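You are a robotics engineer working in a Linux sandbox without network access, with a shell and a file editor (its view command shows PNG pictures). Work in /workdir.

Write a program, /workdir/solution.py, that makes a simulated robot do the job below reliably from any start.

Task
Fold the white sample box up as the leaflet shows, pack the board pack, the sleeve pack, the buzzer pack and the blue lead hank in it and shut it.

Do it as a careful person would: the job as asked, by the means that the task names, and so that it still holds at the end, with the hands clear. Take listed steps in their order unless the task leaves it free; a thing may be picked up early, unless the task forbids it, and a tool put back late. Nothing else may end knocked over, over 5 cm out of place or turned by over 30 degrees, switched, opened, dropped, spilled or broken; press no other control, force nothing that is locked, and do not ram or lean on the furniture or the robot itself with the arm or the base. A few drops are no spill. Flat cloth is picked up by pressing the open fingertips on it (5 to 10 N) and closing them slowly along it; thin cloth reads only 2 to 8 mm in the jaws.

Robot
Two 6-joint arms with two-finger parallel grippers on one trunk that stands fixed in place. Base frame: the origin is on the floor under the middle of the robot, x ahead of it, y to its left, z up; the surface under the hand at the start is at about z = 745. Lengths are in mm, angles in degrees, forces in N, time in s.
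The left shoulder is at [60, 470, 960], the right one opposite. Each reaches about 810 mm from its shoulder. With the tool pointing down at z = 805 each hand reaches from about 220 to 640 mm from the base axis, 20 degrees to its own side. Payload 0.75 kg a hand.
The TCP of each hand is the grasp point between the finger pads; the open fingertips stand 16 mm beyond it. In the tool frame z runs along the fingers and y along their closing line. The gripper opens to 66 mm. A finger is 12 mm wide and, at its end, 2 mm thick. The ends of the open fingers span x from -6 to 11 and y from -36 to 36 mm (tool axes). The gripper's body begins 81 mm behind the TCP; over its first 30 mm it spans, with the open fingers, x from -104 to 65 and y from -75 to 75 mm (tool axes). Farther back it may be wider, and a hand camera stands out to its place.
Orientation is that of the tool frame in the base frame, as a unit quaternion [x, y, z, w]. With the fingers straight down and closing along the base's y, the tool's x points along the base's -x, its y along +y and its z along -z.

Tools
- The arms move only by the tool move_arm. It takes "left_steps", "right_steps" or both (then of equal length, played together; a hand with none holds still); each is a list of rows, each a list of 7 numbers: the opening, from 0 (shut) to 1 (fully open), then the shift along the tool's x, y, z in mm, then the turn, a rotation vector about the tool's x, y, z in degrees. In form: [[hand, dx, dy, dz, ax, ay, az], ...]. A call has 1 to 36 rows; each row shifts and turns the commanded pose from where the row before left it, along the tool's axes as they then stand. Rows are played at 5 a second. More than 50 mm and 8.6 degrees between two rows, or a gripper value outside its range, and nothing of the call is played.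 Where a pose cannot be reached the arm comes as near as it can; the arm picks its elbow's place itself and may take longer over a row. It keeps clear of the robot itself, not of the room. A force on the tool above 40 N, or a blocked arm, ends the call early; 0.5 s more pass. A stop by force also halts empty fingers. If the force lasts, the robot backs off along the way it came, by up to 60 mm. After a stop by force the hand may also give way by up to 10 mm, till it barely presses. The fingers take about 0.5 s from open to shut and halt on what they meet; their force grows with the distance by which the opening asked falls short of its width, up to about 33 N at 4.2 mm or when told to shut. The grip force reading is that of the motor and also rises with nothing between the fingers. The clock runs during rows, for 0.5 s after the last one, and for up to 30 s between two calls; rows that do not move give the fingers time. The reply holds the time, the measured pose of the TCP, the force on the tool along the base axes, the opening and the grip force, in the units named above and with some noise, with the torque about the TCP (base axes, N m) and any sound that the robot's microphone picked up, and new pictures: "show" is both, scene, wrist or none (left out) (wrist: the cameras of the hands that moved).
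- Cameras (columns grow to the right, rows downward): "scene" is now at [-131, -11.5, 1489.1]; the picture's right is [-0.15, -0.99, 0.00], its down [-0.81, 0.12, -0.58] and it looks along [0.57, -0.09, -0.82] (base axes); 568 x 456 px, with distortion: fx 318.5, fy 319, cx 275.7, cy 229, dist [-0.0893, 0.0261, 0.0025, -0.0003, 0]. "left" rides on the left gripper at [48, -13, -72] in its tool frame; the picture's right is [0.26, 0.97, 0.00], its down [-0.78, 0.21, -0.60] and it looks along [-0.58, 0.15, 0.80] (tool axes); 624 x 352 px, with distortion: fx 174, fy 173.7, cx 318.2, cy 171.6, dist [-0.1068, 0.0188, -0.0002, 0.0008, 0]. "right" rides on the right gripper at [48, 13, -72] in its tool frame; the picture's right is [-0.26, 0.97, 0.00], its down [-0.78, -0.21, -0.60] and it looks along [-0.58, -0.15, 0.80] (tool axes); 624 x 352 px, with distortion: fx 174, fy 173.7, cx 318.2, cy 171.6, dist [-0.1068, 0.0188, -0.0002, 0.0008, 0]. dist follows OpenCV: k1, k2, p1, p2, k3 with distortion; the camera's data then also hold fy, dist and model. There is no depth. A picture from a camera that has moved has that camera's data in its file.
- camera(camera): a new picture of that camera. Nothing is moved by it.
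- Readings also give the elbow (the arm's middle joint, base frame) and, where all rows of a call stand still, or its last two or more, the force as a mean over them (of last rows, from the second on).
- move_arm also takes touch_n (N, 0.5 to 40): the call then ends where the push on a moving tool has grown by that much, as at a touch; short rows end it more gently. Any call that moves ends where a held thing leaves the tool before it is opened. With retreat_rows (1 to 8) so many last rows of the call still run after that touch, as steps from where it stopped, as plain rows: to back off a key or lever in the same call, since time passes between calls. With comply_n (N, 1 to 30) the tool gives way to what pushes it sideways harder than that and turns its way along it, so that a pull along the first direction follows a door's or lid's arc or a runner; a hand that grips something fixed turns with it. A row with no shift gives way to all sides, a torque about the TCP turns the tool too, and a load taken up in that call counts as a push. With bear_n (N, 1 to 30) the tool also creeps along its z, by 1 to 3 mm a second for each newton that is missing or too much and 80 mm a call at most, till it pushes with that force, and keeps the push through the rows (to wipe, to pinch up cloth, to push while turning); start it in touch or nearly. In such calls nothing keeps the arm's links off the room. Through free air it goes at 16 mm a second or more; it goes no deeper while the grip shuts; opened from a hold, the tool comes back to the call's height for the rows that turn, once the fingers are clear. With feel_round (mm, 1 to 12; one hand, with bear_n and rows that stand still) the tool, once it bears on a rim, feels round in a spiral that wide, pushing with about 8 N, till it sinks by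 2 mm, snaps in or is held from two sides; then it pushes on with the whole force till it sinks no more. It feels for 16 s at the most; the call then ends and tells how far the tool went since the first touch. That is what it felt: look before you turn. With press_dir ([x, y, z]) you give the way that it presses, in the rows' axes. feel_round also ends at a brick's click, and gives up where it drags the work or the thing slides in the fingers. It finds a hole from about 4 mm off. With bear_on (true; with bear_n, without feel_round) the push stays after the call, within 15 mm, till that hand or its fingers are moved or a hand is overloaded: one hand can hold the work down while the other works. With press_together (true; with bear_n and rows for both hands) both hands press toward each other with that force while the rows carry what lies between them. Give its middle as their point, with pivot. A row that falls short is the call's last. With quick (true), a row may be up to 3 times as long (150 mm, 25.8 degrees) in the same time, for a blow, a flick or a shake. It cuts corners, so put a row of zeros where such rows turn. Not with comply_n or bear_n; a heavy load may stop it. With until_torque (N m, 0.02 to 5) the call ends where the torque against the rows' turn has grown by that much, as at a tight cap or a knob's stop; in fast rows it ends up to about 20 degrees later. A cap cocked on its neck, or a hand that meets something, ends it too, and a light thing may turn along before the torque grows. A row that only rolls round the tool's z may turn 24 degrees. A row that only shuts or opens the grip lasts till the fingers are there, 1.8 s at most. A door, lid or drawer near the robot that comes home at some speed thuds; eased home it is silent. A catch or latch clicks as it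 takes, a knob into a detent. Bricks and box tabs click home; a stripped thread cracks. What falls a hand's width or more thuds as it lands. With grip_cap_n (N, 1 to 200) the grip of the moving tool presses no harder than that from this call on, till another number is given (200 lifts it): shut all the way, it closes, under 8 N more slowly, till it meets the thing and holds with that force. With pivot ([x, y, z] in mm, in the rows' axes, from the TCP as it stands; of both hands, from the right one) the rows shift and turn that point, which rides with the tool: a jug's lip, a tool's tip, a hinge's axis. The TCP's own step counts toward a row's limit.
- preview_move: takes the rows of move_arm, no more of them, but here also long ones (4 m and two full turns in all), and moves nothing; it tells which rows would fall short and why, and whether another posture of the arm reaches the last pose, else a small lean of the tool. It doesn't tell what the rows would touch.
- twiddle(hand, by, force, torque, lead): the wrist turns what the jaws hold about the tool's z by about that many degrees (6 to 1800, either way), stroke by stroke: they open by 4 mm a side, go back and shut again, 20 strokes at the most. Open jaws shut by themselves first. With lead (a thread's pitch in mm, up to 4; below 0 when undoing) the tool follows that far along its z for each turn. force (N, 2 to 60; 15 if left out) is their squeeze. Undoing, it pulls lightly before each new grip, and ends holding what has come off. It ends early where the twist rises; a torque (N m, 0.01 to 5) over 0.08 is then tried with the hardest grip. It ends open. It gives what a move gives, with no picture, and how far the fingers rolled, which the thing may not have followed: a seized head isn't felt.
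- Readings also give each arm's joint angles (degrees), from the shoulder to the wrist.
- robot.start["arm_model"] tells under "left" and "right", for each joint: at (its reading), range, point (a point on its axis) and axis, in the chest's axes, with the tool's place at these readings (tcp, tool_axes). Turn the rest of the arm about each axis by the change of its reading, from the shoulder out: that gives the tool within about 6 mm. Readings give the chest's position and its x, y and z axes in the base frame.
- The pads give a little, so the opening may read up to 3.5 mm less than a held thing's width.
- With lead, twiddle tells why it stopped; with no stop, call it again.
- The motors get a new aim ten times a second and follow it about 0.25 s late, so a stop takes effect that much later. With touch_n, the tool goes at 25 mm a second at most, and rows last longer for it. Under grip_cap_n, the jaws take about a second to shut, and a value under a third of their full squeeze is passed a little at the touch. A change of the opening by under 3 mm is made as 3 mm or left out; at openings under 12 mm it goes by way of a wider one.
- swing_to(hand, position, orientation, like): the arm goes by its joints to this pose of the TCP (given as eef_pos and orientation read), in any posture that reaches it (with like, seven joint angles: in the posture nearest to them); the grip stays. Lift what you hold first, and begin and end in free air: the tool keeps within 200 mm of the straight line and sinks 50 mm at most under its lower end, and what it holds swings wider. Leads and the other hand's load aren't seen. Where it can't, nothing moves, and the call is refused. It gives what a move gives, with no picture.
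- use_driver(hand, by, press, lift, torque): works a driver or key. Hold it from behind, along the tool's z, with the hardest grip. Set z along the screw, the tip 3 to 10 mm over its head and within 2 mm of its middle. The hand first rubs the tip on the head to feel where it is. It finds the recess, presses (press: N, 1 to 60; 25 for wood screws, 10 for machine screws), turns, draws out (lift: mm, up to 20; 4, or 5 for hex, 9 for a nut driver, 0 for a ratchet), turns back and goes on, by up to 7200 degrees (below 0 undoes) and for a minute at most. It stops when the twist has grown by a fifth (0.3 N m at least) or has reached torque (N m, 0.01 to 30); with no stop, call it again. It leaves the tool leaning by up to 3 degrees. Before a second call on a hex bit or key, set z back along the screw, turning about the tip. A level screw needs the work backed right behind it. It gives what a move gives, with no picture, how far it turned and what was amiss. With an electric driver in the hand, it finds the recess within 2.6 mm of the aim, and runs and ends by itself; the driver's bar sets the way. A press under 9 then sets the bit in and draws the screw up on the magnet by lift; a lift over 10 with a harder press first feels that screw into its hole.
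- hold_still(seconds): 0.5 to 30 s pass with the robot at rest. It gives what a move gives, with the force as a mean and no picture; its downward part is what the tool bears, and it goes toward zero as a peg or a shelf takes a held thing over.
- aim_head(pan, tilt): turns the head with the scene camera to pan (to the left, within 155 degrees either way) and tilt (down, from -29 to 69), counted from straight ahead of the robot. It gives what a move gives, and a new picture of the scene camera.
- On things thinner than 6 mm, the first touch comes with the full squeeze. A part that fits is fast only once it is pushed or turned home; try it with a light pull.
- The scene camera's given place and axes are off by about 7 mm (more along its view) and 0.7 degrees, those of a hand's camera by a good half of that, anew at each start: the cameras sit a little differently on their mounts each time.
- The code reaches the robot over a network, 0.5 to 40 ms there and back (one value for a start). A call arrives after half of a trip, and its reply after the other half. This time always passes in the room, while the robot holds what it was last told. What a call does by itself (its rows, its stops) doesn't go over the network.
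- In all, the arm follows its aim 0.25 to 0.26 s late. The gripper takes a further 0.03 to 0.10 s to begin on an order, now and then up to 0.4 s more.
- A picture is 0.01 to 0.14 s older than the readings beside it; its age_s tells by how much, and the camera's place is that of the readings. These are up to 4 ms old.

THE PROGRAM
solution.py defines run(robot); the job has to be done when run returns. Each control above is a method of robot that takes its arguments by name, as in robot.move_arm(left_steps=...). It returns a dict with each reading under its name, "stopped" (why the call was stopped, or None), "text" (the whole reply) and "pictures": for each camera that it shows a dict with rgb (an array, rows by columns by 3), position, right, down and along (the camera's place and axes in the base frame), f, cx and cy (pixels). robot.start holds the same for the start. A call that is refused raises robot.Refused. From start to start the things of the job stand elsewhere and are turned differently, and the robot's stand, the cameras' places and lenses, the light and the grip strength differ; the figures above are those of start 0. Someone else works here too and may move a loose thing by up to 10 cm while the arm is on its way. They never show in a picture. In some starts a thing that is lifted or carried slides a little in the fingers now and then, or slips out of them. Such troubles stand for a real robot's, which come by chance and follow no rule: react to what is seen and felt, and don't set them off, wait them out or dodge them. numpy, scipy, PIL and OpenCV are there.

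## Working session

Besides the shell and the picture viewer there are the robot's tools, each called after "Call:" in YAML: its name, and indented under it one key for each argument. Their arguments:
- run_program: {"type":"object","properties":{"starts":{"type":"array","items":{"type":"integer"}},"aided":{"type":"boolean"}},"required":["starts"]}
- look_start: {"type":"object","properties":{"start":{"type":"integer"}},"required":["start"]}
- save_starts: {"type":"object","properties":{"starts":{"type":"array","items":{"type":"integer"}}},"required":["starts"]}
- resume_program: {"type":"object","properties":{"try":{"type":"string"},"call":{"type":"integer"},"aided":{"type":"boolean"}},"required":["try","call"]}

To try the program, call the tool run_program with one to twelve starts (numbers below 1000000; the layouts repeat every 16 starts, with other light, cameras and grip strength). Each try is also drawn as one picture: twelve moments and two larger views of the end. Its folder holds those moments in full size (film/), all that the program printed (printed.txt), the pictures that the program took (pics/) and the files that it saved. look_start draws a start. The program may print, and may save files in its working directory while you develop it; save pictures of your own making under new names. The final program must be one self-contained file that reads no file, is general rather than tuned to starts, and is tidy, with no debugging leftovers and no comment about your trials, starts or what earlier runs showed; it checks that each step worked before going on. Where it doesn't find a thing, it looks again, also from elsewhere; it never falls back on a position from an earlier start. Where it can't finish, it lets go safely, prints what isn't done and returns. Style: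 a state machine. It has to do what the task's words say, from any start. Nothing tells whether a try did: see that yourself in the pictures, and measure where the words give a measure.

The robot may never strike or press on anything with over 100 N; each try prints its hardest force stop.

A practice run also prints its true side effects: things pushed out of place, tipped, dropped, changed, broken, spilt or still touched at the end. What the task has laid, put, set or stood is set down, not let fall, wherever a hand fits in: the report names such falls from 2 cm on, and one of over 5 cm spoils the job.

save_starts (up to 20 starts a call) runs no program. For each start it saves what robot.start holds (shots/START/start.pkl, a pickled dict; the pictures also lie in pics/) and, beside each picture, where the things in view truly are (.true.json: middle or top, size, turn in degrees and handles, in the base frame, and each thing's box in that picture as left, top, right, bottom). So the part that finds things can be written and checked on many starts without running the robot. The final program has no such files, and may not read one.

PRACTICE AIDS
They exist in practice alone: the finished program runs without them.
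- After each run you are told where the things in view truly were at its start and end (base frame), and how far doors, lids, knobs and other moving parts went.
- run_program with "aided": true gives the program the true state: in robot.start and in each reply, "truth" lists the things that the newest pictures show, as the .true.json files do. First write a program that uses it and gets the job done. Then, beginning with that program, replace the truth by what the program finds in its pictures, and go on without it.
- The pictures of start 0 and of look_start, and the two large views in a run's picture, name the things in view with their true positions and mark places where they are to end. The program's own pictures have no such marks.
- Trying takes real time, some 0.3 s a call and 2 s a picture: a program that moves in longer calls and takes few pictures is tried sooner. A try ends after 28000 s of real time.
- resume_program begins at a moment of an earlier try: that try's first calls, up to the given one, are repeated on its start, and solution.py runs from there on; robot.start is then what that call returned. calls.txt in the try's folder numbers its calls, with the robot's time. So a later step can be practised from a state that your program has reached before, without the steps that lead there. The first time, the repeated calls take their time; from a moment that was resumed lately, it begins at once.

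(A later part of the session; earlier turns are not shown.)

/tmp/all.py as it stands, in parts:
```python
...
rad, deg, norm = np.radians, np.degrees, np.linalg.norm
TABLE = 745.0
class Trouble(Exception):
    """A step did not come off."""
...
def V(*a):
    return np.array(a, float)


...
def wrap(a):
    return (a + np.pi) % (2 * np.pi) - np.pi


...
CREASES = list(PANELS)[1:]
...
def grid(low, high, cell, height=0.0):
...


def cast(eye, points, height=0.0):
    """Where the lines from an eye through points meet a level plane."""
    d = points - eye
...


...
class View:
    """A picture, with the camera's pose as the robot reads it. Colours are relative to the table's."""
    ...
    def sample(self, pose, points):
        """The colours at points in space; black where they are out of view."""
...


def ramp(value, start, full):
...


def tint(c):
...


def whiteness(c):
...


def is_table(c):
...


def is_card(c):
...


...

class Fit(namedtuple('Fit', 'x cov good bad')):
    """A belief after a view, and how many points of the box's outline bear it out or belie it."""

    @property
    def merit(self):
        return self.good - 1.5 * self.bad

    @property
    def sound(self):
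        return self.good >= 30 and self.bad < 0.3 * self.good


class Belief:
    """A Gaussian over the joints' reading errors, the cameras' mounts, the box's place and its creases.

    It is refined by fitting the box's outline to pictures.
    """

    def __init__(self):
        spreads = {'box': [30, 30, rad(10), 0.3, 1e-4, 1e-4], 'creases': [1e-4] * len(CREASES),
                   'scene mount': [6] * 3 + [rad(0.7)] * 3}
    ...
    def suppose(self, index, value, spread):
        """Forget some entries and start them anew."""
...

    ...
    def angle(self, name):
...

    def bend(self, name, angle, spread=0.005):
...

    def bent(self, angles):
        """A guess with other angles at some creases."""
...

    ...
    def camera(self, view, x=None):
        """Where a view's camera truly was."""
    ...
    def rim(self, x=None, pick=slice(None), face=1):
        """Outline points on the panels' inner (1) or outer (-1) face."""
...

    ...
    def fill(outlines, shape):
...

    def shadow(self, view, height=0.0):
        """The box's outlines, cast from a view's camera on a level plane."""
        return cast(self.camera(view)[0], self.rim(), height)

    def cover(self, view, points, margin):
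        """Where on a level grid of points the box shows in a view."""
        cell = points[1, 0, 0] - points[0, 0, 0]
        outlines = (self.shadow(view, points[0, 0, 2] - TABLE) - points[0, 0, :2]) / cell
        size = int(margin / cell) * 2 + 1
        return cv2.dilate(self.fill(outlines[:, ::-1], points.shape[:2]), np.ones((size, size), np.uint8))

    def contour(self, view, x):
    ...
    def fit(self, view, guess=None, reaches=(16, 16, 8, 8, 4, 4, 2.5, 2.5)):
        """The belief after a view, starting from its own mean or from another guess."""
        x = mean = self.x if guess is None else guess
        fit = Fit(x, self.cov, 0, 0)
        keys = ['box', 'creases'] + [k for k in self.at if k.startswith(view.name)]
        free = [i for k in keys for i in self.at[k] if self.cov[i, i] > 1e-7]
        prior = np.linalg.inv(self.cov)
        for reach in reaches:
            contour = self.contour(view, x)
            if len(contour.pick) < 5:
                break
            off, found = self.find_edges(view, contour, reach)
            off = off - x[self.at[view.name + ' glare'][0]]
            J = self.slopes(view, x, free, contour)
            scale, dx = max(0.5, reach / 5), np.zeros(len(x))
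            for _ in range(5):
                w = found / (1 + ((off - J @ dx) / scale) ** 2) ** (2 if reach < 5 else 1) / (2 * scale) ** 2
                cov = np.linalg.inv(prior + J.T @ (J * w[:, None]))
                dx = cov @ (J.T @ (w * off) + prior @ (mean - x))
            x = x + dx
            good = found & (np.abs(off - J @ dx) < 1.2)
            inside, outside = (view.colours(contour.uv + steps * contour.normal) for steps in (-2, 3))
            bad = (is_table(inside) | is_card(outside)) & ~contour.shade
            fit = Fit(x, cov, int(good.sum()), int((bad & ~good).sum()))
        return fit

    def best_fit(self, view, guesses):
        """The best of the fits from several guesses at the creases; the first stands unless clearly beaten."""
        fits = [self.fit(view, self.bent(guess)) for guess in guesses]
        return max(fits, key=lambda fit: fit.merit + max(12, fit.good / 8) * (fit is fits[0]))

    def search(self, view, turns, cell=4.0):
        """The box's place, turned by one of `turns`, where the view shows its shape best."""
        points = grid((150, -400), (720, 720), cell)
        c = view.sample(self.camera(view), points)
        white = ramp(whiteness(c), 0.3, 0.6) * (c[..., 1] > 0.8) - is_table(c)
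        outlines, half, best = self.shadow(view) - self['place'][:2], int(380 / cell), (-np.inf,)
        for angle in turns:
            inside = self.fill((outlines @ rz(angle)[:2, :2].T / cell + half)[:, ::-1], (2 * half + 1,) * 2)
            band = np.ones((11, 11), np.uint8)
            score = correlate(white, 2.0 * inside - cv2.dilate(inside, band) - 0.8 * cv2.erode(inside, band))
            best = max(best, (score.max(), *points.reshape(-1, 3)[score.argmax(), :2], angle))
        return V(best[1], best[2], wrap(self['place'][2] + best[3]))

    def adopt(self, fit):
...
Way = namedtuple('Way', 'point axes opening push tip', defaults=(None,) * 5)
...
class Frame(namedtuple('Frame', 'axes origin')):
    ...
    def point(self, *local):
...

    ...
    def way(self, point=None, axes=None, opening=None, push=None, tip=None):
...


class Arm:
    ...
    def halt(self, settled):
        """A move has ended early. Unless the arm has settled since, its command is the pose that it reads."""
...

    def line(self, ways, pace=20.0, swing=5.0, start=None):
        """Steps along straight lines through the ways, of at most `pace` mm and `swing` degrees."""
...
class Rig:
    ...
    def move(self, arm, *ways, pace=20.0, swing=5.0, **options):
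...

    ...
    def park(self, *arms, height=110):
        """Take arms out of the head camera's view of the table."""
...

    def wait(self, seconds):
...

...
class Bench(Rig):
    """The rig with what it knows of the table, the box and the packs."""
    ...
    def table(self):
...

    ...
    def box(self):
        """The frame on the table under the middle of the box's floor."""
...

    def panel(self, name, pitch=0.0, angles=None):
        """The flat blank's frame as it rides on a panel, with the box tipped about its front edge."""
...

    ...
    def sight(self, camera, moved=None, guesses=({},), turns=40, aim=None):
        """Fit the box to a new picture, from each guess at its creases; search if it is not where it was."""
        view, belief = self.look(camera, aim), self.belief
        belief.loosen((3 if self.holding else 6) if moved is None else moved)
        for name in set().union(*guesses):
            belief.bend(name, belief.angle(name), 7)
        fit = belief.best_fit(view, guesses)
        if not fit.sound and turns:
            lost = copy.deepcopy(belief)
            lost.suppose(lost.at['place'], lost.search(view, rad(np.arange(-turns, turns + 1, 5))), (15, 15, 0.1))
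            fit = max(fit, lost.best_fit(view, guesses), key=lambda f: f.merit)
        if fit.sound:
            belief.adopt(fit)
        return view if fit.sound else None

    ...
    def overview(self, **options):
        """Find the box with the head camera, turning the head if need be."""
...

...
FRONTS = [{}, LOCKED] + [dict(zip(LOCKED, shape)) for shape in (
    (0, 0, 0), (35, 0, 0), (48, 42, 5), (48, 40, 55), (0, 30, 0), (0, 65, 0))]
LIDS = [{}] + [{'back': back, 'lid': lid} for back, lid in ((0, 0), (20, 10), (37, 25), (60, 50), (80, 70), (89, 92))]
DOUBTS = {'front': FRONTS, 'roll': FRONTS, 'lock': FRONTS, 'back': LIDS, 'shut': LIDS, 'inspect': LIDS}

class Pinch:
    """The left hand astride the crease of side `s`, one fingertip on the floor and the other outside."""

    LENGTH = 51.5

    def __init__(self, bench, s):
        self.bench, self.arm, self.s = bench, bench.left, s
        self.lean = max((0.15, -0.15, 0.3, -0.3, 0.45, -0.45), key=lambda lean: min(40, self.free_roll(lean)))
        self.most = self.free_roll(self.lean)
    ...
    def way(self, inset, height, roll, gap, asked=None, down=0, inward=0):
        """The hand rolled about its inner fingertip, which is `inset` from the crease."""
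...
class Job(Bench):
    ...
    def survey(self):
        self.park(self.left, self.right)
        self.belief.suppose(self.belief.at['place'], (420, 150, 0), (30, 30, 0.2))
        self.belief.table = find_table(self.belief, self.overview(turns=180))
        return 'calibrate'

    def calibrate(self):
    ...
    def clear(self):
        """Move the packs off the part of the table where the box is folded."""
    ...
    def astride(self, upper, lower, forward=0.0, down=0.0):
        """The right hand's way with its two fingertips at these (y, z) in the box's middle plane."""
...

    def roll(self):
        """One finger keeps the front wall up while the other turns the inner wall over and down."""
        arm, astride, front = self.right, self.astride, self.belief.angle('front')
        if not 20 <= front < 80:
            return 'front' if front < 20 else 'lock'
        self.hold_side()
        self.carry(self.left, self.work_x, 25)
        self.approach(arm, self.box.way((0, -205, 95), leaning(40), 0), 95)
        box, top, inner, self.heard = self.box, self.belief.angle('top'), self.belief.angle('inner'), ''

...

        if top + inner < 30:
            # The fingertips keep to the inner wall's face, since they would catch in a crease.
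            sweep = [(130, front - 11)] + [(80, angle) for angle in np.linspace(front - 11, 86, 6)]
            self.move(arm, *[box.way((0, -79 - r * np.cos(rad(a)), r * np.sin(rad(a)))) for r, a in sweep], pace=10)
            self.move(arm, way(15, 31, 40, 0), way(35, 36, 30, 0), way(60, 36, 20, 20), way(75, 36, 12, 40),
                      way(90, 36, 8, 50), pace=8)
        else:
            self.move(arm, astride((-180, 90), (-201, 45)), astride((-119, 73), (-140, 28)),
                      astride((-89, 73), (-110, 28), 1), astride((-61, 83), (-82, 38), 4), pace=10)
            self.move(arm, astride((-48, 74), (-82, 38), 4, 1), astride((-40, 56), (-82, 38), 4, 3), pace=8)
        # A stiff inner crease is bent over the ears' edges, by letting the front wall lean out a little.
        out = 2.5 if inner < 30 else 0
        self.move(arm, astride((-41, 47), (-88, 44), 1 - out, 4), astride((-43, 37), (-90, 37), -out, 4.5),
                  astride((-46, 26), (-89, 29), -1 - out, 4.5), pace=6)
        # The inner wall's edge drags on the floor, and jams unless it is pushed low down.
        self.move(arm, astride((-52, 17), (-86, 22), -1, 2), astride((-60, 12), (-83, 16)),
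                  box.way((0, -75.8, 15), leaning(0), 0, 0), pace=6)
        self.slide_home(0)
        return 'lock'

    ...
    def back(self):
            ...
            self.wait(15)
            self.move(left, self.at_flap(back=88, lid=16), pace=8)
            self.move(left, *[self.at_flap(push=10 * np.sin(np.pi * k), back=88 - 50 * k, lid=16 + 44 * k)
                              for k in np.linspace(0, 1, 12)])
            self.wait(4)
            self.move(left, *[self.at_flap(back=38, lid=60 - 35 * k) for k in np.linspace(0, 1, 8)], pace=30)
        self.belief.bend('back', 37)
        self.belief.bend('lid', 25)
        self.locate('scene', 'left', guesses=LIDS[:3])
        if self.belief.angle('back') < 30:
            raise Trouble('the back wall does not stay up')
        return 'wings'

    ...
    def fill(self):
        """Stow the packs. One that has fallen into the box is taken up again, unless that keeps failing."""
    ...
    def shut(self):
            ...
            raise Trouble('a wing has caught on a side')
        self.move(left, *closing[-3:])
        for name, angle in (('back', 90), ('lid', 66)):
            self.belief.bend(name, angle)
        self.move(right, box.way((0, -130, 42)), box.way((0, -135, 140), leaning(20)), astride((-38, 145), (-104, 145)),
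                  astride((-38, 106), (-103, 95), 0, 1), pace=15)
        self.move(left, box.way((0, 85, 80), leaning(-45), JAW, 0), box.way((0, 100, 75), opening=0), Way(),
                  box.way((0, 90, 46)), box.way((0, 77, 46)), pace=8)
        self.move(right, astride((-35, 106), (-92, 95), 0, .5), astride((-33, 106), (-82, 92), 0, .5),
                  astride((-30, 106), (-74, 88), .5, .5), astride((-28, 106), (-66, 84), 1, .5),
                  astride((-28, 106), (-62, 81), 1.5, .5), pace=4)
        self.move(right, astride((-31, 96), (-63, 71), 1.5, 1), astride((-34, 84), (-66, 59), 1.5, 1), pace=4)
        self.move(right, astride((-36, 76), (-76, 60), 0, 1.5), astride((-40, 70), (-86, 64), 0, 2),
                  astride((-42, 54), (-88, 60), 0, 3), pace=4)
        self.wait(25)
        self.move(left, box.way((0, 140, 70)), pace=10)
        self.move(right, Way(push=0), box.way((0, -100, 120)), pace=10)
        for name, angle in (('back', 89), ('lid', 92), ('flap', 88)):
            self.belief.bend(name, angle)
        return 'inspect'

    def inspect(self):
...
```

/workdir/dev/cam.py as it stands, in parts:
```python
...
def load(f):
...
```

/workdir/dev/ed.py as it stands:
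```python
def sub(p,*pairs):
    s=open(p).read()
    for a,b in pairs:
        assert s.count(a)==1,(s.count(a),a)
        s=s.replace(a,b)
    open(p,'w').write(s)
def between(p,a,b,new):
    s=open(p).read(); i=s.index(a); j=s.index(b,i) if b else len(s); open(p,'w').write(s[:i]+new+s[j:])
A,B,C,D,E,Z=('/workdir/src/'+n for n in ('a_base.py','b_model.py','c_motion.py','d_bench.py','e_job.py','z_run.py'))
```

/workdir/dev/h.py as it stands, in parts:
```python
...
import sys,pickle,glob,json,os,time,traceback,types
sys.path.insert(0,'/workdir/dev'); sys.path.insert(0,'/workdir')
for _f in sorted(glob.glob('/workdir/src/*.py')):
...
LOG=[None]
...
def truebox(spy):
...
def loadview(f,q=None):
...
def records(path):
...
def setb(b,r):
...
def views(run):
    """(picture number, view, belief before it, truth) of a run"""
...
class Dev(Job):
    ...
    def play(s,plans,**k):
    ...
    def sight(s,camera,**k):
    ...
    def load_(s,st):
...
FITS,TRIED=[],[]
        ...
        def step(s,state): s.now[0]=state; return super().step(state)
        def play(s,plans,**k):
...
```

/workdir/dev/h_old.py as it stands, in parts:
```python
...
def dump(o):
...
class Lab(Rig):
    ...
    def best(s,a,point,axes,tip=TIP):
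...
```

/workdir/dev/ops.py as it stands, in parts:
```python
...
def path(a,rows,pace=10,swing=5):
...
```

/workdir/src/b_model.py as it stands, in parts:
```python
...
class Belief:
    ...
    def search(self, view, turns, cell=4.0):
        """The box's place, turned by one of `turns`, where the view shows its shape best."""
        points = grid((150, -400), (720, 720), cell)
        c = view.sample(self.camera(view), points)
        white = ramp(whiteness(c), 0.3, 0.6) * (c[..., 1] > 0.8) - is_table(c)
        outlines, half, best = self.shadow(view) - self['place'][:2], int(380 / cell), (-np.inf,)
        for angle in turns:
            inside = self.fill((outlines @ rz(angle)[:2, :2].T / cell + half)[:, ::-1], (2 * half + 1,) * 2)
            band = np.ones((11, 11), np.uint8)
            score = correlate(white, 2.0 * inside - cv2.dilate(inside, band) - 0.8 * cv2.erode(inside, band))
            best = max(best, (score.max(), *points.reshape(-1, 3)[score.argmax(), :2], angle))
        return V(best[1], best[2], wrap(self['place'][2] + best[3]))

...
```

```bash
cd /workdir && cp -r src /tmp/src_ctx15 && cat > /tmp/e.py <<'E'
import sys; sys.path.insert(0,'/workdir/dev')
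from ed import *
between(B,"class Fit(namedtuple","class Belief:",'''class Fit(namedtuple('Fit', 'x cov good bad bare stray', defaults=(0, 0))):
    """A belief after a view, and how many points of the box's outline bear it out or belie it.

    For the head camera, also how many cm2 show bare table within the outline, and card beside it.
    """

    @property
    def merit(self):
        return self.good - 1.5 * self.bad - self.bare - self.stray

    @property
    def sound(self):
        return self.good >= 30 and self.bad < 0.3 * self.good and self.bare < 18


def best_of(fits):
    """The best of some fits; the first stands unless clearly beaten."""
    return max(fits, key=lambda fit: fit.merit + max(12, fit.good / 8) * (fit is fits[0]))


''')
sub(B,('''    def shadow(self, view, height=0.0):
        """The box's outlines, cast from a view's camera on a level plane."""
        return cast(self.camera(view)[0], self.rim(), height)

    def cover(self, view, points, margin):
        """Where on a level grid of points the box shows in a view."""
        cell = points[1, 0, 0] - points[0, 0, 0]
        outlines = (self.shadow(view, points[0, 0, 2] - TABLE) - points[0, 0, :2]) / cell
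        size = int(margin / cell) * 2 + 1
        return cv2.dilate(self.fill(outlines[:, ::-1], points.shape[:2]), np.ones((size, size), np.uint8))
''','''    def shadow(self, view, height=0.0, x=None):
        """The box's outlines, cast from a view's camera on a level plane."""
        return cast(self.camera(view, x)[0], self.rim(x), height)

    def cover(self, view, points, margin, x=None):
        """Where on a level grid of points the box shows in a view, widened or narrowed by a margin."""
        cell = points[1, 0, 0] - points[0, 0, 0]
        outlines = (self.shadow(view, points[0, 0, 2] - TABLE, x) - points[0, 0, :2]) / cell
        size, change = int(abs(margin) / cell) * 2 + 1, cv2.dilate if margin > 0 else cv2.erode
        return change(self.fill(outlines[:, ::-1], points.shape[:2]), np.ones((size, size), np.uint8))

    def mismatch(self, view, x, cell=3.0):
        """How many cm2 of a view show bare table where the box should be, and card where the table should."""
        points = grid(x[:2] - (260, 300), x[:2] + 420, cell)
        c = view.sample(self.camera(view, x), points)
        within, near, far = (self.cover(view, points, margin, x) > 0 for margin in (-6, 9, 40))
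        on_table = (points[..., 0] > self.table.near + 10) & (points[..., 0] < self.table.foot - 10)
        bare, stray = within & is_table(c) & (c[..., 1] > 0.8), far & ~near & on_table & is_card(c)
        return V(bare.sum(), stray.sum()) * cell ** 2 / 100
'''),('''            fit = Fit(x, cov, int(good.sum()), int((bad & ~good).sum()))
        return fit

    def best_fit(self, view, guesses):
        """The best of the fits from several guesses at the creases; the first stands unless clearly beaten."""
        fits = [self.fit(view, self.bent(guess)) for guess in guesses]
        return max(fits, key=lambda fit: fit.merit + max(12, fit.good / 8) * (fit is fits[0]))

    def search(self, view, turns, cell=4.0):
        """The box's place, turned by one of `turns`, where the view shows its shape best."""
''','''            fit = Fit(x, cov, int(good.sum()), int((bad & ~good).sum()))
        return Fit(*fit[:4], *self.mismatch(view, fit.x)) if view.name == 'scene' else fit

    def search(self, view, guess, turns, cell=4.0):
        """The fit from the place where a view shows the shape of a guess best, turned by one of `turns`."""
'''),('''        outlines, half, best = self.shadow(view) - self['place'][:2], int(380 / cell), (-np.inf,)
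''','''        outlines, half, best = self.shadow(view, x=guess) - self['place'][:2], int(380 / cell), (-np.inf,)
'''),('''        return V(best[1], best[2], wrap(self['place'][2] + best[3]))
''','''        lost = copy.deepcopy(self)
        lost.x = guess.copy()
        lost.suppose(lost.at['place'], (best[1], best[2], wrap(self['place'][2] + best[3])), (15, 15, 0.1))
        return lost.fit(view)
'''))
sub(D,('''        fit = belief.best_fit(view, guesses)
        if not fit.sound and turns:
            lost = copy.deepcopy(belief)
            lost.suppose(lost.at['place'], lost.search(view, rad(np.arange(-turns, turns + 1, 5))), (15, 15, 0.1))
            fit = max(fit, lost.best_fit(view, guesses), key=lambda f: f.merit)
''','''        guesses, turns = [belief.bent(guess) for guess in guesses], rad(np.arange(-turns, turns + 1, 5))
        fit = best_of([belief.fit(view, guess) for guess in guesses])
        if not fit.sound or fit.bare + fit.stray > 12:
            fit = best_of([fit] + [belief.search(view, guess, turns) for guess in guesses])
'''))
E
python3 /tmp/e.py; grep -n "best_fit\|turns" src/*.py dev/h.py | cut -c1-150
cat > dev/resight.py <<'E'
"""resight.py OUT MODE RUNS...: redo the recorded sights through Bench.sight, as they were (0) or from shifted places (1)"""
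import sys; sys.path.insert(0,'/workdir/dev')
from h import *
def truthbox(T):
    class S: truth=T; fresh=set(T)
    return truebox(S)
class Fake(Bench):
    def __init__(s,v,b): s.v,s.belief,s.holding=v,b,v.rec['held']
    def look(s,*a): return s.v
if __name__=='__main__':
    rows=[]; rng=np.random.default_rng(0); mode=int(sys.argv[2])
    for d in [d for r in sys.argv[3:] for d in sorted(glob.glob(f'/workdir/runs/{r}*'))]:
        if not os.path.exists(d+'/views.pkl'): continue
        for n,(v,b,T) in views(d).items():
            a=v.rec.get('args'); t=truthbox(T)
            if a is None or t is None or mode and (v.name!='scene' or not b.calibrated or rng.random()>.35 and v.rec['site'][:4] not in('insp','step','exp')): continue
            a=dict(a); a.pop('aim',None)
            if mode:
                u=rng.uniform(0,7); b.x[:2]+=rng.uniform(20,100)*V(np.cos(u),np.sin(u)); b.x[2]+=rad(rng.normal()*6)
                if b.angle('back')>10 and mode==2: a['guesses']=LIDS
            t0=time.process_time(); TRIED.clear(); ok=Fake(v,b).sight(v.name,**a) is not None
            A=v.rec['all']; e={k:b.angle(k)-A[k]['now'] for k in T if k in CREASES and abs(b.angle(k)-A[k]['now'])>12}
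            rows.append((d[14:],n,v.name,v.rec['site'].split(':')[0],ok,round(norm(b.x[:2]-t[:2]),1),round(deg(b.x[2]-t[2]),1),{k:round(x) for k,x in e.items()},len(TRIED),round(time.process_time()-t0,1),FITS[-1] if ok else None))
    pickle.dump(rows,open(sys.argv[1],'wb'))
E
export OMP_NUM_THREADS=1 OPENBLAS_NUM_THREADS=1; time (python3 dev/resight.py /tmp/r0.pkl 0 109 112 113 089 & python3 dev/resight.py /tmp/r1.pkl 2 091 112 113; wait) 2>&1 | tail
```

```text
src/b_model.py:407:    def search(self, view, guess, turns, cell=4.0):
src/b_model.py:408:        """The fit from the place where a view shows the shape of a guess best, turned by one of `turns`."""
src/b_model.py:413:        for angle in turns:
src/d_bench.py:45:    def sight(self, camera, moved=None, guesses=({},), turns=40, aim=None):
src/d_bench.py:51:        guesses, turns = [belief.bent(guess) for guess in guesses], rad(np.arange(-turns, turns + 1, 5))
src/d_bench.py:54:            fit = best_of([fit] + [belief.search(view, guess, turns) for guess in guesses])
src/e_job.py:126:        self.belief.table = find_table(self.belief, self.overview(turns=180))
src/e_job.py:131:        self.overview(moved=0, turns=180)
src/e_job.py:411:        """One finger keeps the front wall up while the other turns the inner wall over and down."""
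real	3m17.033s
user	6m13.054s
sys	0m1.209s
```

```bash
cd /workdir && cat > /tmp/s.py <<'E'
import pickle,sys,numpy as np
for f in sys.argv[1:]:
    R=pickle.load(open(f,'rb')); print(f,len(R),'unsound',sum(not r[4] for r in R),'time',np.percentile([r[9] for r in R],[50,90,99,100]))
    for r in [r for r in R if (not r[4] and r[2]=='scene') or r[4] and (r[5]>13 or abs(r[6])>4 or r[7] and r[2]=='scene' and set(r[7])&{'back','lid','front'})][:45]: print('  ',*r)
E
python3 /tmp/s.py /tmp/r0.pkl /tmp/r1.pkl
```

```text
/tmp/r0.pkl 647 unsound 2 time [0.1   0.6   1.154 2.7  ]
   109_start30000 4 scene calibrate True 17.7 0.2 {} 1 0.1 (251, 4)
   109_start41201 2 scene survey True 16.8 -0.6 {} 2 0.6 (231, 6)
   109_start41201 4 scene calibrate True 15.2 -0.5 {} 1 0.1 (247, 4)
   109_start680010 2 scene survey True 17.3 0.7 {} 2 0.6 (308, 5)
   109_start680010 4 scene calibrate True 19.9 0.8 {} 2 0.6 (295, 5)
   112_start870013 2 scene survey True 14.1 0.2 {} 2 0.7 (286, 4)
   112_start870013 4 scene calibrate True 14.5 0.2 {} 1 0.1 (278, 6)
/tmp/r1.pkl 84 unsound 1 time [2.4   2.9   3.368 3.7  ]
   091_start63604 292 scene bring True 19.9 0.5 {} 7 1.0 (134, 40)
   091_start63604 359 scene inspect True 13.9 -0.0 {} 7 0.9 (156, 17)
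   091_start74805 239 scene bring False 84.5 -5.2 {} 14 2.5 None
```

```bash
cd /workdir && cat > /tmp/e.py <<'E'
import sys; sys.path.insert(0,'/workdir/dev')
from ed import *
sub(B,('''        white = ramp(whiteness(c), 0.3, 0.6) * (c[..., 1] > 0.8) - is_table(c)
''','''        white = ramp(whiteness(c), 0.3, 0.6) * (c[..., 1] > 0.8) * (points[..., 0] < self.table.foot) - is_table(c)
'''),('''        return self.good >= 30 and self.bad < 0.3 * self.good and self.bare < 18
''','''        return self.good >= 30 and self.bad < 0.3 * self.good and self.bare < 18

    @property
    def sure(self):
        return self.sound and self.bad < 0.08 * self.good and self.bare + self.stray < 12
'''))
sub(D,('''        if not fit.sound or fit.bare + fit.stray > 12:
''','''        if not (fit.sure if camera == 'scene' else fit.sound):
'''))
E
python3 /tmp/e.py; export OMP_NUM_THREADS=1 OPENBLAS_NUM_THREADS=1; time (python3 dev/resight.py /tmp/r0.pkl 2 109 089 095 078 & python3 dev/resight.py /tmp/r1.pkl 2 091 112 113; wait) 2>&1 | tail;  python3 /tmp/s.py /tmp/r0.pkl /tmp/r1.pkl
```

```text
/tmp/r0.pkl 122 unsound 0 time [2.7   3.6   4.079 4.7  ]
/tmp/r1.pkl 84 unsound 0 time [2.8   3.7   4.202 4.7  ]
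real	4m34.689s
user	8m8.982s
sys	0m1.223s
```

```bash
cd /workdir && cat > /tmp/o.py <<'E'
import sys; sys.path.insert(0,'/workdir/dev')
from resight import *
np.set_printoptions(precision=2)
def white(j,v):
    lid=j.panel('lid'); P=np.array([lid.point(x,y,0) for x in range(-70,71,10) for y in range(140,271,10)]); c=v.sample(j.belief.camera(v),P)
    return np.array([((c[:,1]>k)&(tint(c)>.2)).mean() for k in (.9,1.1,1.25)])
v0,b,T=views('113')[350]; v=loadview('/workdir/runs/111_start870013/pics/404_scene.png'); v.rec=v0.rec
for n,a in (('back',89),('lid',92),('flap',88)): b.bend(n,a)
for y in (-12,-60,-100):
    c=copy.deepcopy(b); c.x[:2]=410,y; j=Fake(v,c); w=white(j,v); ok=j.sight('scene',guesses=LIDS); print(y,w,ok is not None,c.x[:2],c.angle('back'),c.angle('lid'),FITS[-1])
W=[]
for d in [d for r in ('078','089','091','095','109','112') for d in sorted(glob.glob(f'/workdir/runs/{r}*'))]:
    for r in records(d+'/views.pkl'):
        if r['site'].startswith('inspect') and r['args']:
            b=Belief(); setb(b,r); v=View(r['name'],{**r['pic'],'rgb':cv2.imdecode(r['png'],1)},r['q']); v.rec=r; j=Fake(v,b); j.sight('scene',guesses=LIDS); W.append((*white(j,v),b.angle('back')+b.angle('lid')))
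W=np.array(W); print(len(W),W.min(0),np.median(W,0),W.max(0))
E
python3 /tmp/o.py
```

```text
Traceback (most recent call last):
  File "/tmp/o.py", line 10, in <module>
    c=copy.deepcopy(b); c.x[:2]=410,y; j=Fake(v,c); w=white(j,v); ok=j.sight('scene',guesses=LIDS); print(y,w,ok is not None,c.x[:2],c.angle('back'),c.angle('lid'),FITS[-1])
                                                                                                                                                                    ~~~~^^^^
IndexError: list index out of range
```

```bash
cd /workdir && sed -i "s/c.angle('lid'),FITS\[-1\])/c.angle('lid'),FITS[-1:],TRIED); TRIED.clear()/" /tmp/o.py && python3 /tmp/o.py
```

```text
-12 [0.36 0.24 0.19] False [410. -12.] 89.0 92.0 [] [(26, 95), (15, 133), (12, 142), (15, 129), (37, 84), (16, 98), (26, 95), (88, 14), (30, 117), (22, 164), (140, 37), (79, 54), (51, 9), (88, 14)]
-60 [0.5  0.32 0.26] True [410.59 -71.23] 50.943509242670665 43.978731290383436 [(144, 7)] [(59, 45), (33, 123), (31, 125), (123, 5), (144, 7), (42, 85), (59, 45), (86, 14), (27, 115), (24, 176), (139, 37), (4, 45), (54, 8), (86, 14)]
-100 [0.62 0.39 0.26] True [ 410.44 -100.68] 47.63055424131385 36.795253039277036 [(137, 1)] [(89, 14), (57, 123), (52, 113), (137, 1), (55, 39), (74, 5), (89, 14)]
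26 [  1.     1.     0.99 180.07] [  1.     1.     1.   181.13] [  1.     1.     1.   182.67]
```

```bash
cd /workdir && cat > /tmp/e.py <<'E'
import sys; sys.path.insert(0,'/workdir/dev')
from ed import *
between(E,"LIDS = [{}]","class Pinch:",'''BACKS = [{}] + [{'back': back, 'lid': lid} for back, lid in ((0, 0), (20, 10), (37, 25), (60, 50))]
SHUT = {'back': 89, 'lid': 92, 'flap': 88}
LIDS = [{}, SHUT] + [dict(zip(SHUT, shape)) for shape in ((35, 25, 55), (47, 42, 65), (62, 50, 65), (85, 70, 75))]
DOUBTS = {'front': FRONTS, 'roll': FRONTS, 'lock': FRONTS, 'back': BACKS, 'shut': LIDS, 'inspect': LIDS}


''')
sub(E,("guesses=LIDS[:3])","guesses=BACKS[:3])"),
('''        for name, angle in (('back', 89), ('lid', 92), ('flap', 88)):
''','''        for name, angle in SHUT.items():
'''),('''        self.park(self.left, self.right)
        self.wait(10)
        self.overview(guesses=LIDS)
        return 'finished' if self.lid_slope > 174 else 'shut'
''','''        """With the hands clear, the box must have the outline of a shut one, and show lit card all over its top."""
        self.park(self.left, self.right)
        self.wait(10)
        view, lid = self.overview(guesses=LIDS), self.panel('lid')
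        if self.lid_slope < 174:
            return 'shut'
        points = np.array([lid.point(x, y, 0) for x in range(-70, 71, 10) for y in range(140, 271, 10)])
        c = view.sample(self.belief.camera(view), points)
        if (is_card(c) & (c[:, 1] > 1.15)).mean() < 0.75:
            raise Trouble('the lid does not cover the box')
        return 'finished'
'''),('''    def roll(self):
''','''    def steer(self, *ways, pace):
        """Move the right hand astride the card. The robot may take that for a hold, and stop where it ends."""
        arm = self.right
        steps = arm.line(ways, pace)
        try:
            self.play({arm: steps})
        except Trouble as trouble:
            if '(right hand): the held thing left' not in str(trouble):
                raise
            self.play({arm: steps[np.argmin([norm(step.q - arm.q) for step in steps]):]})

    def roll(self):
'''),('''            self.move(arm, astride((-180, 90), (-201, 45)), astride((-119, 73), (-140, 28)),
                      astride((-89, 73), (-110, 28), 1), astride((-61, 83), (-82, 38), 4), pace=10)
            self.move(arm, astride((-48, 74)''','''            self.steer(astride((-180, 90), (-201, 45)), astride((-119, 73), (-140, 28)),
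                       astride((-89, 73), (-110, 28), 1), astride((-61, 83), (-82, 38), 4), pace=10)
            self.steer(astride((-48, 74)'''),
('''        self.move(arm, astride((-41, 47), (-88, 44), 1 - out, 4), astride((-43, 37), (-90, 37), -out, 4.5),
                  astride(''','''        self.steer(astride((-41, 47), (-88, 44), 1 - out, 4), astride((-43, 37), (-90, 37), -out, 4.5),
                   astride('''),
('''        self.move(arm, astride((-52, 17), (-86, 22), -1, 2), astride((-60, 12), (-83, 16)),
                  box.way(''','''        self.steer(astride((-52, 17), (-86, 22), -1, 2), astride((-60, 12), (-83, 16)),
                   box.way('''),
('''        self.move(right, astride((-35, 106), (-92, 95), 0, .5), astride((-33, 106), (-82, 92), 0, .5),
                  astride((-30, 106), (-74, 88), .5, .5), astride((-28, 106), (-66, 84), 1, .5),
                  astride((-28, 106), (-62, 81), 1.5, .5), pace=4)
        self.move(right, astride((-31, 96), (-63, 71), 1.5, 1), astride((-34, 84), (-66, 59), 1.5, 1), pace=4)
        self.move(right, astride((-36, 76), (-76, 60), 0, 1.5), astride((-40, 70), (-86, 64), 0, 2),
                  astride(''','''        self.steer(astride((-35, 106), (-92, 95), 0, .5), astride((-33, 106), (-82, 92), 0, .5),
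                   astride((-30, 106), (-74, 88), .5, .5), astride((-28, 106), (-66, 84), 1, .5),
                   astride((-28, 106), (-62, 81), 1.5, .5), pace=4)
        self.steer(astride((-31, 96), (-63, 71), 1.5, 1), astride((-34, 84), (-66, 59), 1.5, 1), pace=4)
        self.steer(astride((-36, 76), (-76, 60), 0, 1.5), astride((-40, 70), (-86, 64), 0, 2),
                   astride('''))
E
python3 /tmp/e.py; python3 /tmp/o.py
cat > solution.py <<'E'
import sys; sys.path.insert(0,'/workdir/dev')
from h import *
WATCH[:]=['left side','right side','front','top','back','lid','flap','left wing','right wing']
def run(robot):
    LOG[0]=open('log.txt','w'); j=Dev(robot); ast=j.astride
    st=[s for s in records('/workdir/runs/112_start870013/ck2.pkl') if s['state']=='shut'][-1]
    j.load_(st); j.robot.n=334; j.belief.x[:3]=406.5,-21,0; box=j.box
    for a in j.arms.values(): a.goal=a.goal._replace(opening=a.opening); a.halt(settled=False)
    j.steer(ast((-34, 84), (-66, 59), 1.5, 1), pace=4)
    j.steer(ast((-36, 76), (-76, 60), 0, 1.5), ast((-40, 70), (-86, 64), 0, 2), ast((-42, 54), (-88, 60), 0, 3), pace=4)
    j.wait(25)
    j.move(j.left, box.way((0, 140, 70)), pace=10)
    j.move(j.right, Way(push=0), box.way((0, -100, 120)), pace=10)
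    for n,v in SHUT.items(): j.belief.bend(n,v)
    print(j.inspect())
E
```

```text
-12 [0.36 0.24 0.19] False [410. -12.] 89.0 92.0 [] [(26, 95), (26, 95), (15, 135), (15, 124), (39, 82), (40, 91), (91, 15), (91, 15), (127, 47), (135, 38), (22, 47), (56, 27)]
-60 [0.5  0.32 0.26] True [410.58 -71.37] 49.63626457991056 45.84964616746977 [(147, 5)] [(58, 45), (58, 45), (34, 117), (147, 5), (135, 7), (52, 35), (96, 14), (96, 14), (126, 49), (132, 36), (27, 40), (54, 21)]
-100 [0.62 0.39 0.26] True [410.45 -99.2 ] 45.384580018305435 41.10177798592544 [(141, 2)] [(87, 14), (87, 14), (110, 9), (141, 2), (46, 84), (107, 7)]
26 [  1.     1.     0.99 179.9 ] [  1.     1.     1.   181.04] [  1.     1.     1.   182.87]
```

Call:
resume_program:
  try: "111_start870013"
  call: 334
  aided: true

```text
start 870013: the program ran to its end; ended at 864 s after 8 calls; force stops 0; side effects: none; picture: runs/114_start870013/film.png
truly, at the start (base frame, mm): white sample box middle [486.0, 340.0, 746.0], turned 13.0 degrees; board pack middle [460.0, -228.0, 755.0], turned 62.0 degrees; white sample box inside top [486.0, 341.0, 748.0], turned 13.0 degrees; sleeve pack middle [437.0, 85.0, 754.0], turned 168.0 degrees; buzzer pack middle [609.0, -79.0, 754.0], turned 88.0 degrees; blue lead hank middle [470.0, -88.0, 755.0], turned -127.0 degrees; white sample box left side middle [377.0, 314.0, 746.0], turned to 0.0 degrees (shut 90.0, open 0.0); white sample box left front ear middle [401.0, 212.0, 746.0], turned to -0.0 degrees (shut 90.0, open 0.0); white sample box front wall middle [510.0, 238.0, 746.0], turned to -0.0 degrees (shut 90.0, open 0.0); white sample box wall top middle [517.0, 210.0, 746.0], turned to -0.0 degrees (shut 90.0, open 0.0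); white sample box left back ear middle [353.0, 416.0, 746.0], turned to 0.0 degrees (shut 90.0, open 0.0); white sample box inner wall middle [523.0, 182.0, 746.0], turned to -0.0 degrees (shut 90.0, open 0.0); white sample box back wall middle [462.0, 442.0, 746.0], turned to -0.0 degrees (shut 90.0, open 0.0); white sample box right side middle [595.0, 366.0, 746.0], turned to -0.0 degrees (shut 90.0, open 0.0); white sample box right front ear middle [619.0, 263.0, 746.0], turned to -0.0 degrees (shut 90.0, open 0.0); white sample box right back ear middle [571.0, 467.0, 746.0], turned to 0.0 degrees (shut 90.0, open 0.0)
truly, at the end (base frame, mm): white sample box middle [412.0, -27.0, 746.0], turned 1.0 degrees; white sample box inside top [412.0, -25.0, 748.0], turned 1.0 degrees; white sample box wall top middle [413.0, -103.0, 797.0], turned to 90.7 degrees (shut 90.0, open 0.0); white sample box front wall middle [413.0, -106.0, 772.0], turned to 89.4 degrees (shut 90.0, open 0.0); white sample box inner wall middle [413.0, -99.0, 772.0], turned to 88.5 degrees (shut 90.0, open 0.0); white sample box lid flap middle [413.0, -95.0, 779.0], turned to 88.1 degrees (shut 90.0, open 0.0); white sample box back wall middle [411.0, 53.0, 772.0], turned to 87.4 degrees (shut 90.0, open 0.0)
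truly, parts that move: white sample box left side turns from 90 (shut) to 0 (open) degrees: 0 at the start, 0 to 89.6 on the way, 89.6 at the end; white sample box left front ear turns from 90 (shut) to 0 (open) degrees: -0 at the start, -0 to 89.6 on the way, 89.6 at the end; white sample box front wall turns from 90 (shut) to 0 (open) degrees: -0 at the start, -0 to 89.4 on the way, 89.4 at the end; white sample box wall top turns from 90 (shut) to 0 (open) degrees: -0 at the start, -0 to 90.8 on the way, 90.7 at the end; white sample box left back ear turns from 90 (shut) to 0 (open) degrees: 0 at the start, 0 to 0 on the way, 0 at the end; white sample box inner wall turns from 90 (shut) to 0 (open) degrees: -0 at the start, -0 to 88.5 on the way, 88.5 at the end; white sample box back wall turns from 90 (shut) to 0 (open) degrees: -0 at the start, -0 to 88.8 on the way, 87.4 at the end; white sample box right side turns from 90 (shut) to 0 (open) degrees: -0 at the start, -0 to 90 on the way, 90 at the end
finished
```

```bash
cd /workdir && cut -c1-170 runs/114_start870013/log.txt
```

```text
[335] steer:1546 r [ -0.8 -44.7  77.6] lag [ 0.8 -5.3 -6.1] o 40.9 F 18 ls=90 rs=90 fw=89 top=91 bw=88 lid=73 flap=114 lw=92 rw?=91
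[336] steer:1546 r [  1.9 -63.3  60.7] lag [-1.9 -1.7 -3.7] o 46.5 F 22 ls=90 rs=90 fw=89 top=91 bw=89 lid=89 flap=90 lw=92 rw?=91
[338] exp l [  1.6 137.5  76.1] lag [-1.6  2.5 -6.1] o 0.0 F 16 ls=90 rs=90 fw=89 top=91 bw=87 lid=91 flap=88 lw=92 rw?=91
[339] exp r [  2.1 -98.2 124.9] lag [-2.1 -1.8 -4.9] o 46.2 F 22 ls=90 rs=90 fw=89 top=91 bw=87 lid=92 flap=88 lw=92 rw?=91
[340] park:866 l [-117.8  448.9  217. ] lag [ 1.3  2.1 -2.1] o 66.0 F 11 ls?=90 rs?=90 fw=89 top=91 bw=87 lid?=92 flap=88 lw?=92 rw?=91
[340] park:866 r [-115.5 -407.8  217.2] lag [-1.  -1.2 -2.2] o 66.0 F 13 ls?=90 rs?=90 fw=89 top=91 bw=87 lid?=92 flap=88 lw?=92 rw?=91
[342] inspect:1850 SEE scene (133, 5) [408.8 -21.6   0.6] err [-3.2  5.4 -0.1] fw=90/89 top=89/91 bw=88/87 lid=91/92 flap=88/88 rs=90/90 rbe=88/88 rfe=87/90 rw=90/91 ls=8
```

```bash
cd /workdir && for f in runs/{054_start8,059_start27,059_start31,060_start27,066_start108,095_start41201,109_start161,109_start680010}/log.txt; do echo $f; grep -A9 "TROUBLE.*held thing" $f | grep -v peek | tr -s ' ' | sed 's/ F .*//' | cut -c1-110 | head -7; done; echo; for f in $(grep -l "TROUBLE.*force on the tool" runs/{089,091,095,109}*/log.txt); do echo $f;  grep -A10 "TROUBLE.*force on the tool" $f | grep -v peek | tr -s ' ' | sed 's/ F .*//' | cut -c1-110 | head -8; done | head -30
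```

```text
runs/054_start8/log.txt
TROUBLE in clear call 44: a move ended early: stopped in row 6 (right hand): the held thing left the tool; the
[48] let_go:1649 r [ 134.7 -289.5 28.8] lag [-0.2 -0.1 -0.5] o 30.1
[49] let_go:1649 r [ 126.8 -298. 61.6] lag [ 0.9 2.4 16.9] o 30.1
[50] let_go:1649 l [-229.2 218.3 217.1] lag [ 2.4 -1.5 -2. ] o 66.0
[51] let_go:1649 l [-225.6 218.9 265.7] lag [-1.2 -2.1 -0.6] o 66.0
[52] park:797 r [ -14.3 -617.6 210.1] lag [-0.8 0.2 5. ] o 66.0
[53] park:797 l [-225.3 217.1 215. ] lag [-1.6 -1. 0.1] o 66.0
runs/059_start27/log.txt
TROUBLE in roll call 283: a move ended early: stopped in row 5 (right hand): the held thing left the tool; the
[287] let_go:1714 r [ 10.6 -57.4 32.4] lag [-0.7 0.7 0.9] o 65.2
[288] let_go:1714 l [-82.4 27.4 30.2] lag [-0.1 1.3 -3.7] o 21.9
[289] let_go:1718 r [ 13.3 -74.7 91.9] lag [-2.4 -2.2 -8.7] o 65.2
[290] park:820 r [ -83.5 -458.3 213.9] lag [2.1 0.5 0.8] o 65.2
[291] let_go:1718 l [-81.3 48.5 76. ] lag [-1.5 2.4 -4.7] o 21.9
[292] park:820 l [-87. 400.8 217.1] lag [-0.2 1.3 -2.5] o 65.5
runs/059_start31/log.txt
TROUBLE in roll call 265: a move ended early: stopped in row 6 (right hand): the held thing left the tool; the
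[269] let_go:1714 r [ 10.3 -58.1 33.1] lag [-0.9 0.3 0. ] o 65.4
[270] let_go:1714 l [-86.8 26.8 30.8] lag [-1.1 0.9 -3.9] o 21.8
[271] let_go:1718 r [ 13.3 -76. 91. ] lag [-3.3 -1.8 -7.9] o 65.4
[272] park:820 r [ -92.1 -455.3 215.6] lag [ 2.5 -0.1 -0.3] o 65.4
[273] let_go:1718 l [-85.9 47.4 76.5] lag [-2.1 2.6 -4.9] o 21.8
[274] park:820 l [-85.7 404.9 216.9] lag [-0.6 -0.2 -1.7] o 65.9
runs/060_start27/log.txt
TROUBLE in roll call 251: a move ended early: stopped in row 7 (right hand): the held thing left the tool; the
[255] let_go:1724 r [ -0.7 -59.2 32.5] lag [-0. -1.3 -0.9] o 52.8
[256] let_go:1724 l [-79.2 28.8 26.7] lag [-1.4 1.6 -1.3] o 21.9
[257] let_go:1727 r [ -0.4 -58. 89.3] lag [-0.9 -2.9 -7.7] o 52.8
[258] park:826 r [ -79.3 -453.6 215.3] lag [-1. 0.1 -0.6] o 65.9
[259] let_go:1727 l [-79.1 49.6 74.5] lag [-1.9 3.1 -4.3] o 21.9
[260] park:826 l [-88.5 406.7 215.6] lag [-0.5 -0.3 -0.9] o 65.9
runs/066_start108/log.txt
TROUBLE in sides call 121: a move ended early: stopped in row 11 (left hand): the held thing left the tool; th
[125] let_go:1724 r [ -95.5 -623.9 211.1] lag [0. 0. 0.1] o 66.0
[126] let_go:1724 l [90.9 6.7 19.5] lag [-4.1 2.5 -7.5] o 21.9
[127] let_go:1727 r [ -93.9 -624.6 262.3] lag [-1.4 0.7 -1.2] o 66.0
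[128] park:826 r [ -94.4 -624. 216. ] lag [ 0.4 -0.4 -1.1] o 66.0
[129] let_go:1727 l [90.4 7.3 69.5] lag [-2.6 0.8 -7.1] o 21.9
[130] park:826 l [-87.8 235.3 216.8] lag [ 1. 0.3 -1.9] o 66.0
runs/095_start41201/log.txt
TROUBLE in clear call 54: a move ended early: stopped in row 6 (right hand): the held thing left the tool; the
[58] let_go:1794 r [-173.5 -373.3 33.5] lag [-2. 0.8 -5.1] o 20.2
[59] let_go:1794 l [ 34.8 230.2 218.9] lag [ 1. -1.6 -0.2] o 65.9
[60] let_go:1797 l [ 37.2 228.7 270.2] lag [-1.8 0.1 -1.5] o 65.9
[61] park:835 l [ 37.8 227.1 214.3] lag [0.2 1.9 0.7] o 65.9
[62] let_go:1797 r [-173.1 -374.5 86.2] lag [-4.5 0.4 -5.6] o 20.2
[63] park:835 r [-413.1 -502.9 215. ] lag [ 0.9 -0.8 0.1] o 65.9
runs/109_start161/log.txt
TROUBLE in clear call 53: a move ended early: stopped in row 9 (right hand): the held thing left the tool; the
[57] let_go:1820 r [-192. -316.7 36. ] lag [-2. 0.1 -4.8] o 20.0
[58] let_go:1820 l [ 39.4 232.7 217.4] lag [-0.7 -1.5 0.1] o 65.9
[59] let_go:1823 l [ 39.7 231.7 267.5] lag [-1.1 -0.5 0. ] o 65.9
[60] park:835 l [ 39. 226.8 216.5] lag [ 0.9 1.8 -1.6] o 65.9
[61] let_go:1823 r [-193.4 -316.3 88.4] lag [-3.1 0.1 -5.3] o 20.0
[62] park:835 r [-411.2 -503.1 215.4] lag [ 0.3 -0.6 -0.5] o 65.9
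runs/109_start680010/log.txt
TROUBLE in clear call 78: a move ended early: stopped in row 8 (right hand): the held thing left the tool; the
[82] let_go:1820 r [-109.3 -337.1 30.4] lag [-2.5 -0.1 -3.1] o 24.4
[83] let_go:1820 l [-19.6 305.5 217.7] lag [ 0.7 -0.9 -0.4] o 66.0
[84] let_go:1823 l [-18.2 304. 269. ] lag [-1.1 0.9 -1.7] o 66.0
[85] park:835 l [-18.6 300.5 214.2] lag [-0.4 0.7 0.7] o 66.0
[86] let_go:1823 r [-108.4 -335.8 84.4] lag [-4.7 -0.3 -5.5] o 24.4
[87] park:835 r [-341.1 -497.3 215.1] lag [ 0.4 1. -0.2] o 66.0

runs/089_start215/log.txt
TROUBLE in front call 161: a move ended early: stopped in row 9 (left hand): the force on the tool passed its 
[165] let_go:1782 r [ 10. -179.6 18.6] lag [-3.2 4.8 1.1] o 19.4
[166] let_go:1782 l [-84.6 33.5 42.3] lag [ 0.9 -1.2 0.7] o 22.0
[167] let_go:1785 l [-85.9 57.3 89.1] lag [ 1.9 -0.8 -2.4] o 22.0
[168] park:831 l [-89.4 303.4 215.4] lag [-0.4 -1.3 -0.1] o 65.9
[169] let_go:1785 r [ 3.8 -206.2 61.8] lag [ 2.1 -0.4 -3.6] o 20.2
[170] park:831 r [ -90.9 -558.5 216.2] lag [ 0.8 0.5 -1. ] o 65.9
[171] step:1798 SEE scene (339, 5) [382.9 146.6 3.7] err [-4.4 3.3 0.7] fw=-0/0 top=3/2 in=3/4 rs=90/90 ls=88/
runs/091_start63604/log.txt
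TROUBLE in roll call 189: a move ended early: stopped in row 3 (right hand): the force on the tool passed its 
[193] let_go:1789 r [ 1.7 -64.7 51.1] lag [ 0. 0.4 -0.4] o 44.4
[194] let_go:1789 l [-83.6 25.1 28.3] lag [-0.6 2.3 -1.6] o 22.0
[195] let_go:1792 r [ -1. -60.3 86.5] lag [ 2.2 1.3 14. ] o 44.7
[196] park:835 r [ -86.2 -455.9 213. ] lag [0.6 0.5 2.2] o 65.6
[197] let_go:1792 l [-79.8 47.2 76.2] lag [-4.3 2.6 -4.9] o 22.0
[198] park:835 l [-92.2 406.2 217.1] lag [ 3.5 -1.7 -1.9] o 66.0
[199] step:1805 SEE scene (281, 6) [376.9 77.2 0.8] err [ 3.2 -0.8 0.1] fw=47/51 top=42/50 in=5/7 rs=90/90 rfe
runs/095_start330012/log.txt
TROUBLE in sides call 55: a move ended early: stopped in row 10 (left hand): the force on the tool passed its 
[59] let_go:1794 r [ 239.1 -632.8 213. ] lag [-0.1 0.1 -0.2] o 65.9
[60] let_go:1794 l [-79. 9.2 5.9] lag [-0. 0.1 -0.1] o 64.0
[61] let_go:1797 r [ 240.9 -632.4 263.3] lag [-1.2 -0.3 -0.5] o 65.9
[62] park:835 r [ 241. -630.4 216.4] lag [ 0.2 -0.6 -1.4] o 65.9
[63] let_go:1797 l [-111. 11.6 58.6] lag [-1.2 -0.6 -3.8] o 64.0
[64] park:835 l [-188.7 111.5 216. ] lag [-0.9 1.9 -1. ] o 64.0
[65] step:1810 SEE scene (243, 6) [395.7 238.2 -30.1] err [-3.2 -0.1 0.1] ls=1/0
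runs/095_start410012/log.txt
TROUBLE in sides call 55: a move ended early: stopped in row 8 (left hand): the force on the tool passed its l
[59] let_go:1794 r [ 242.4 -633.2 215.1] lag [ 0. 0.1 -0.6] o 66.0
```

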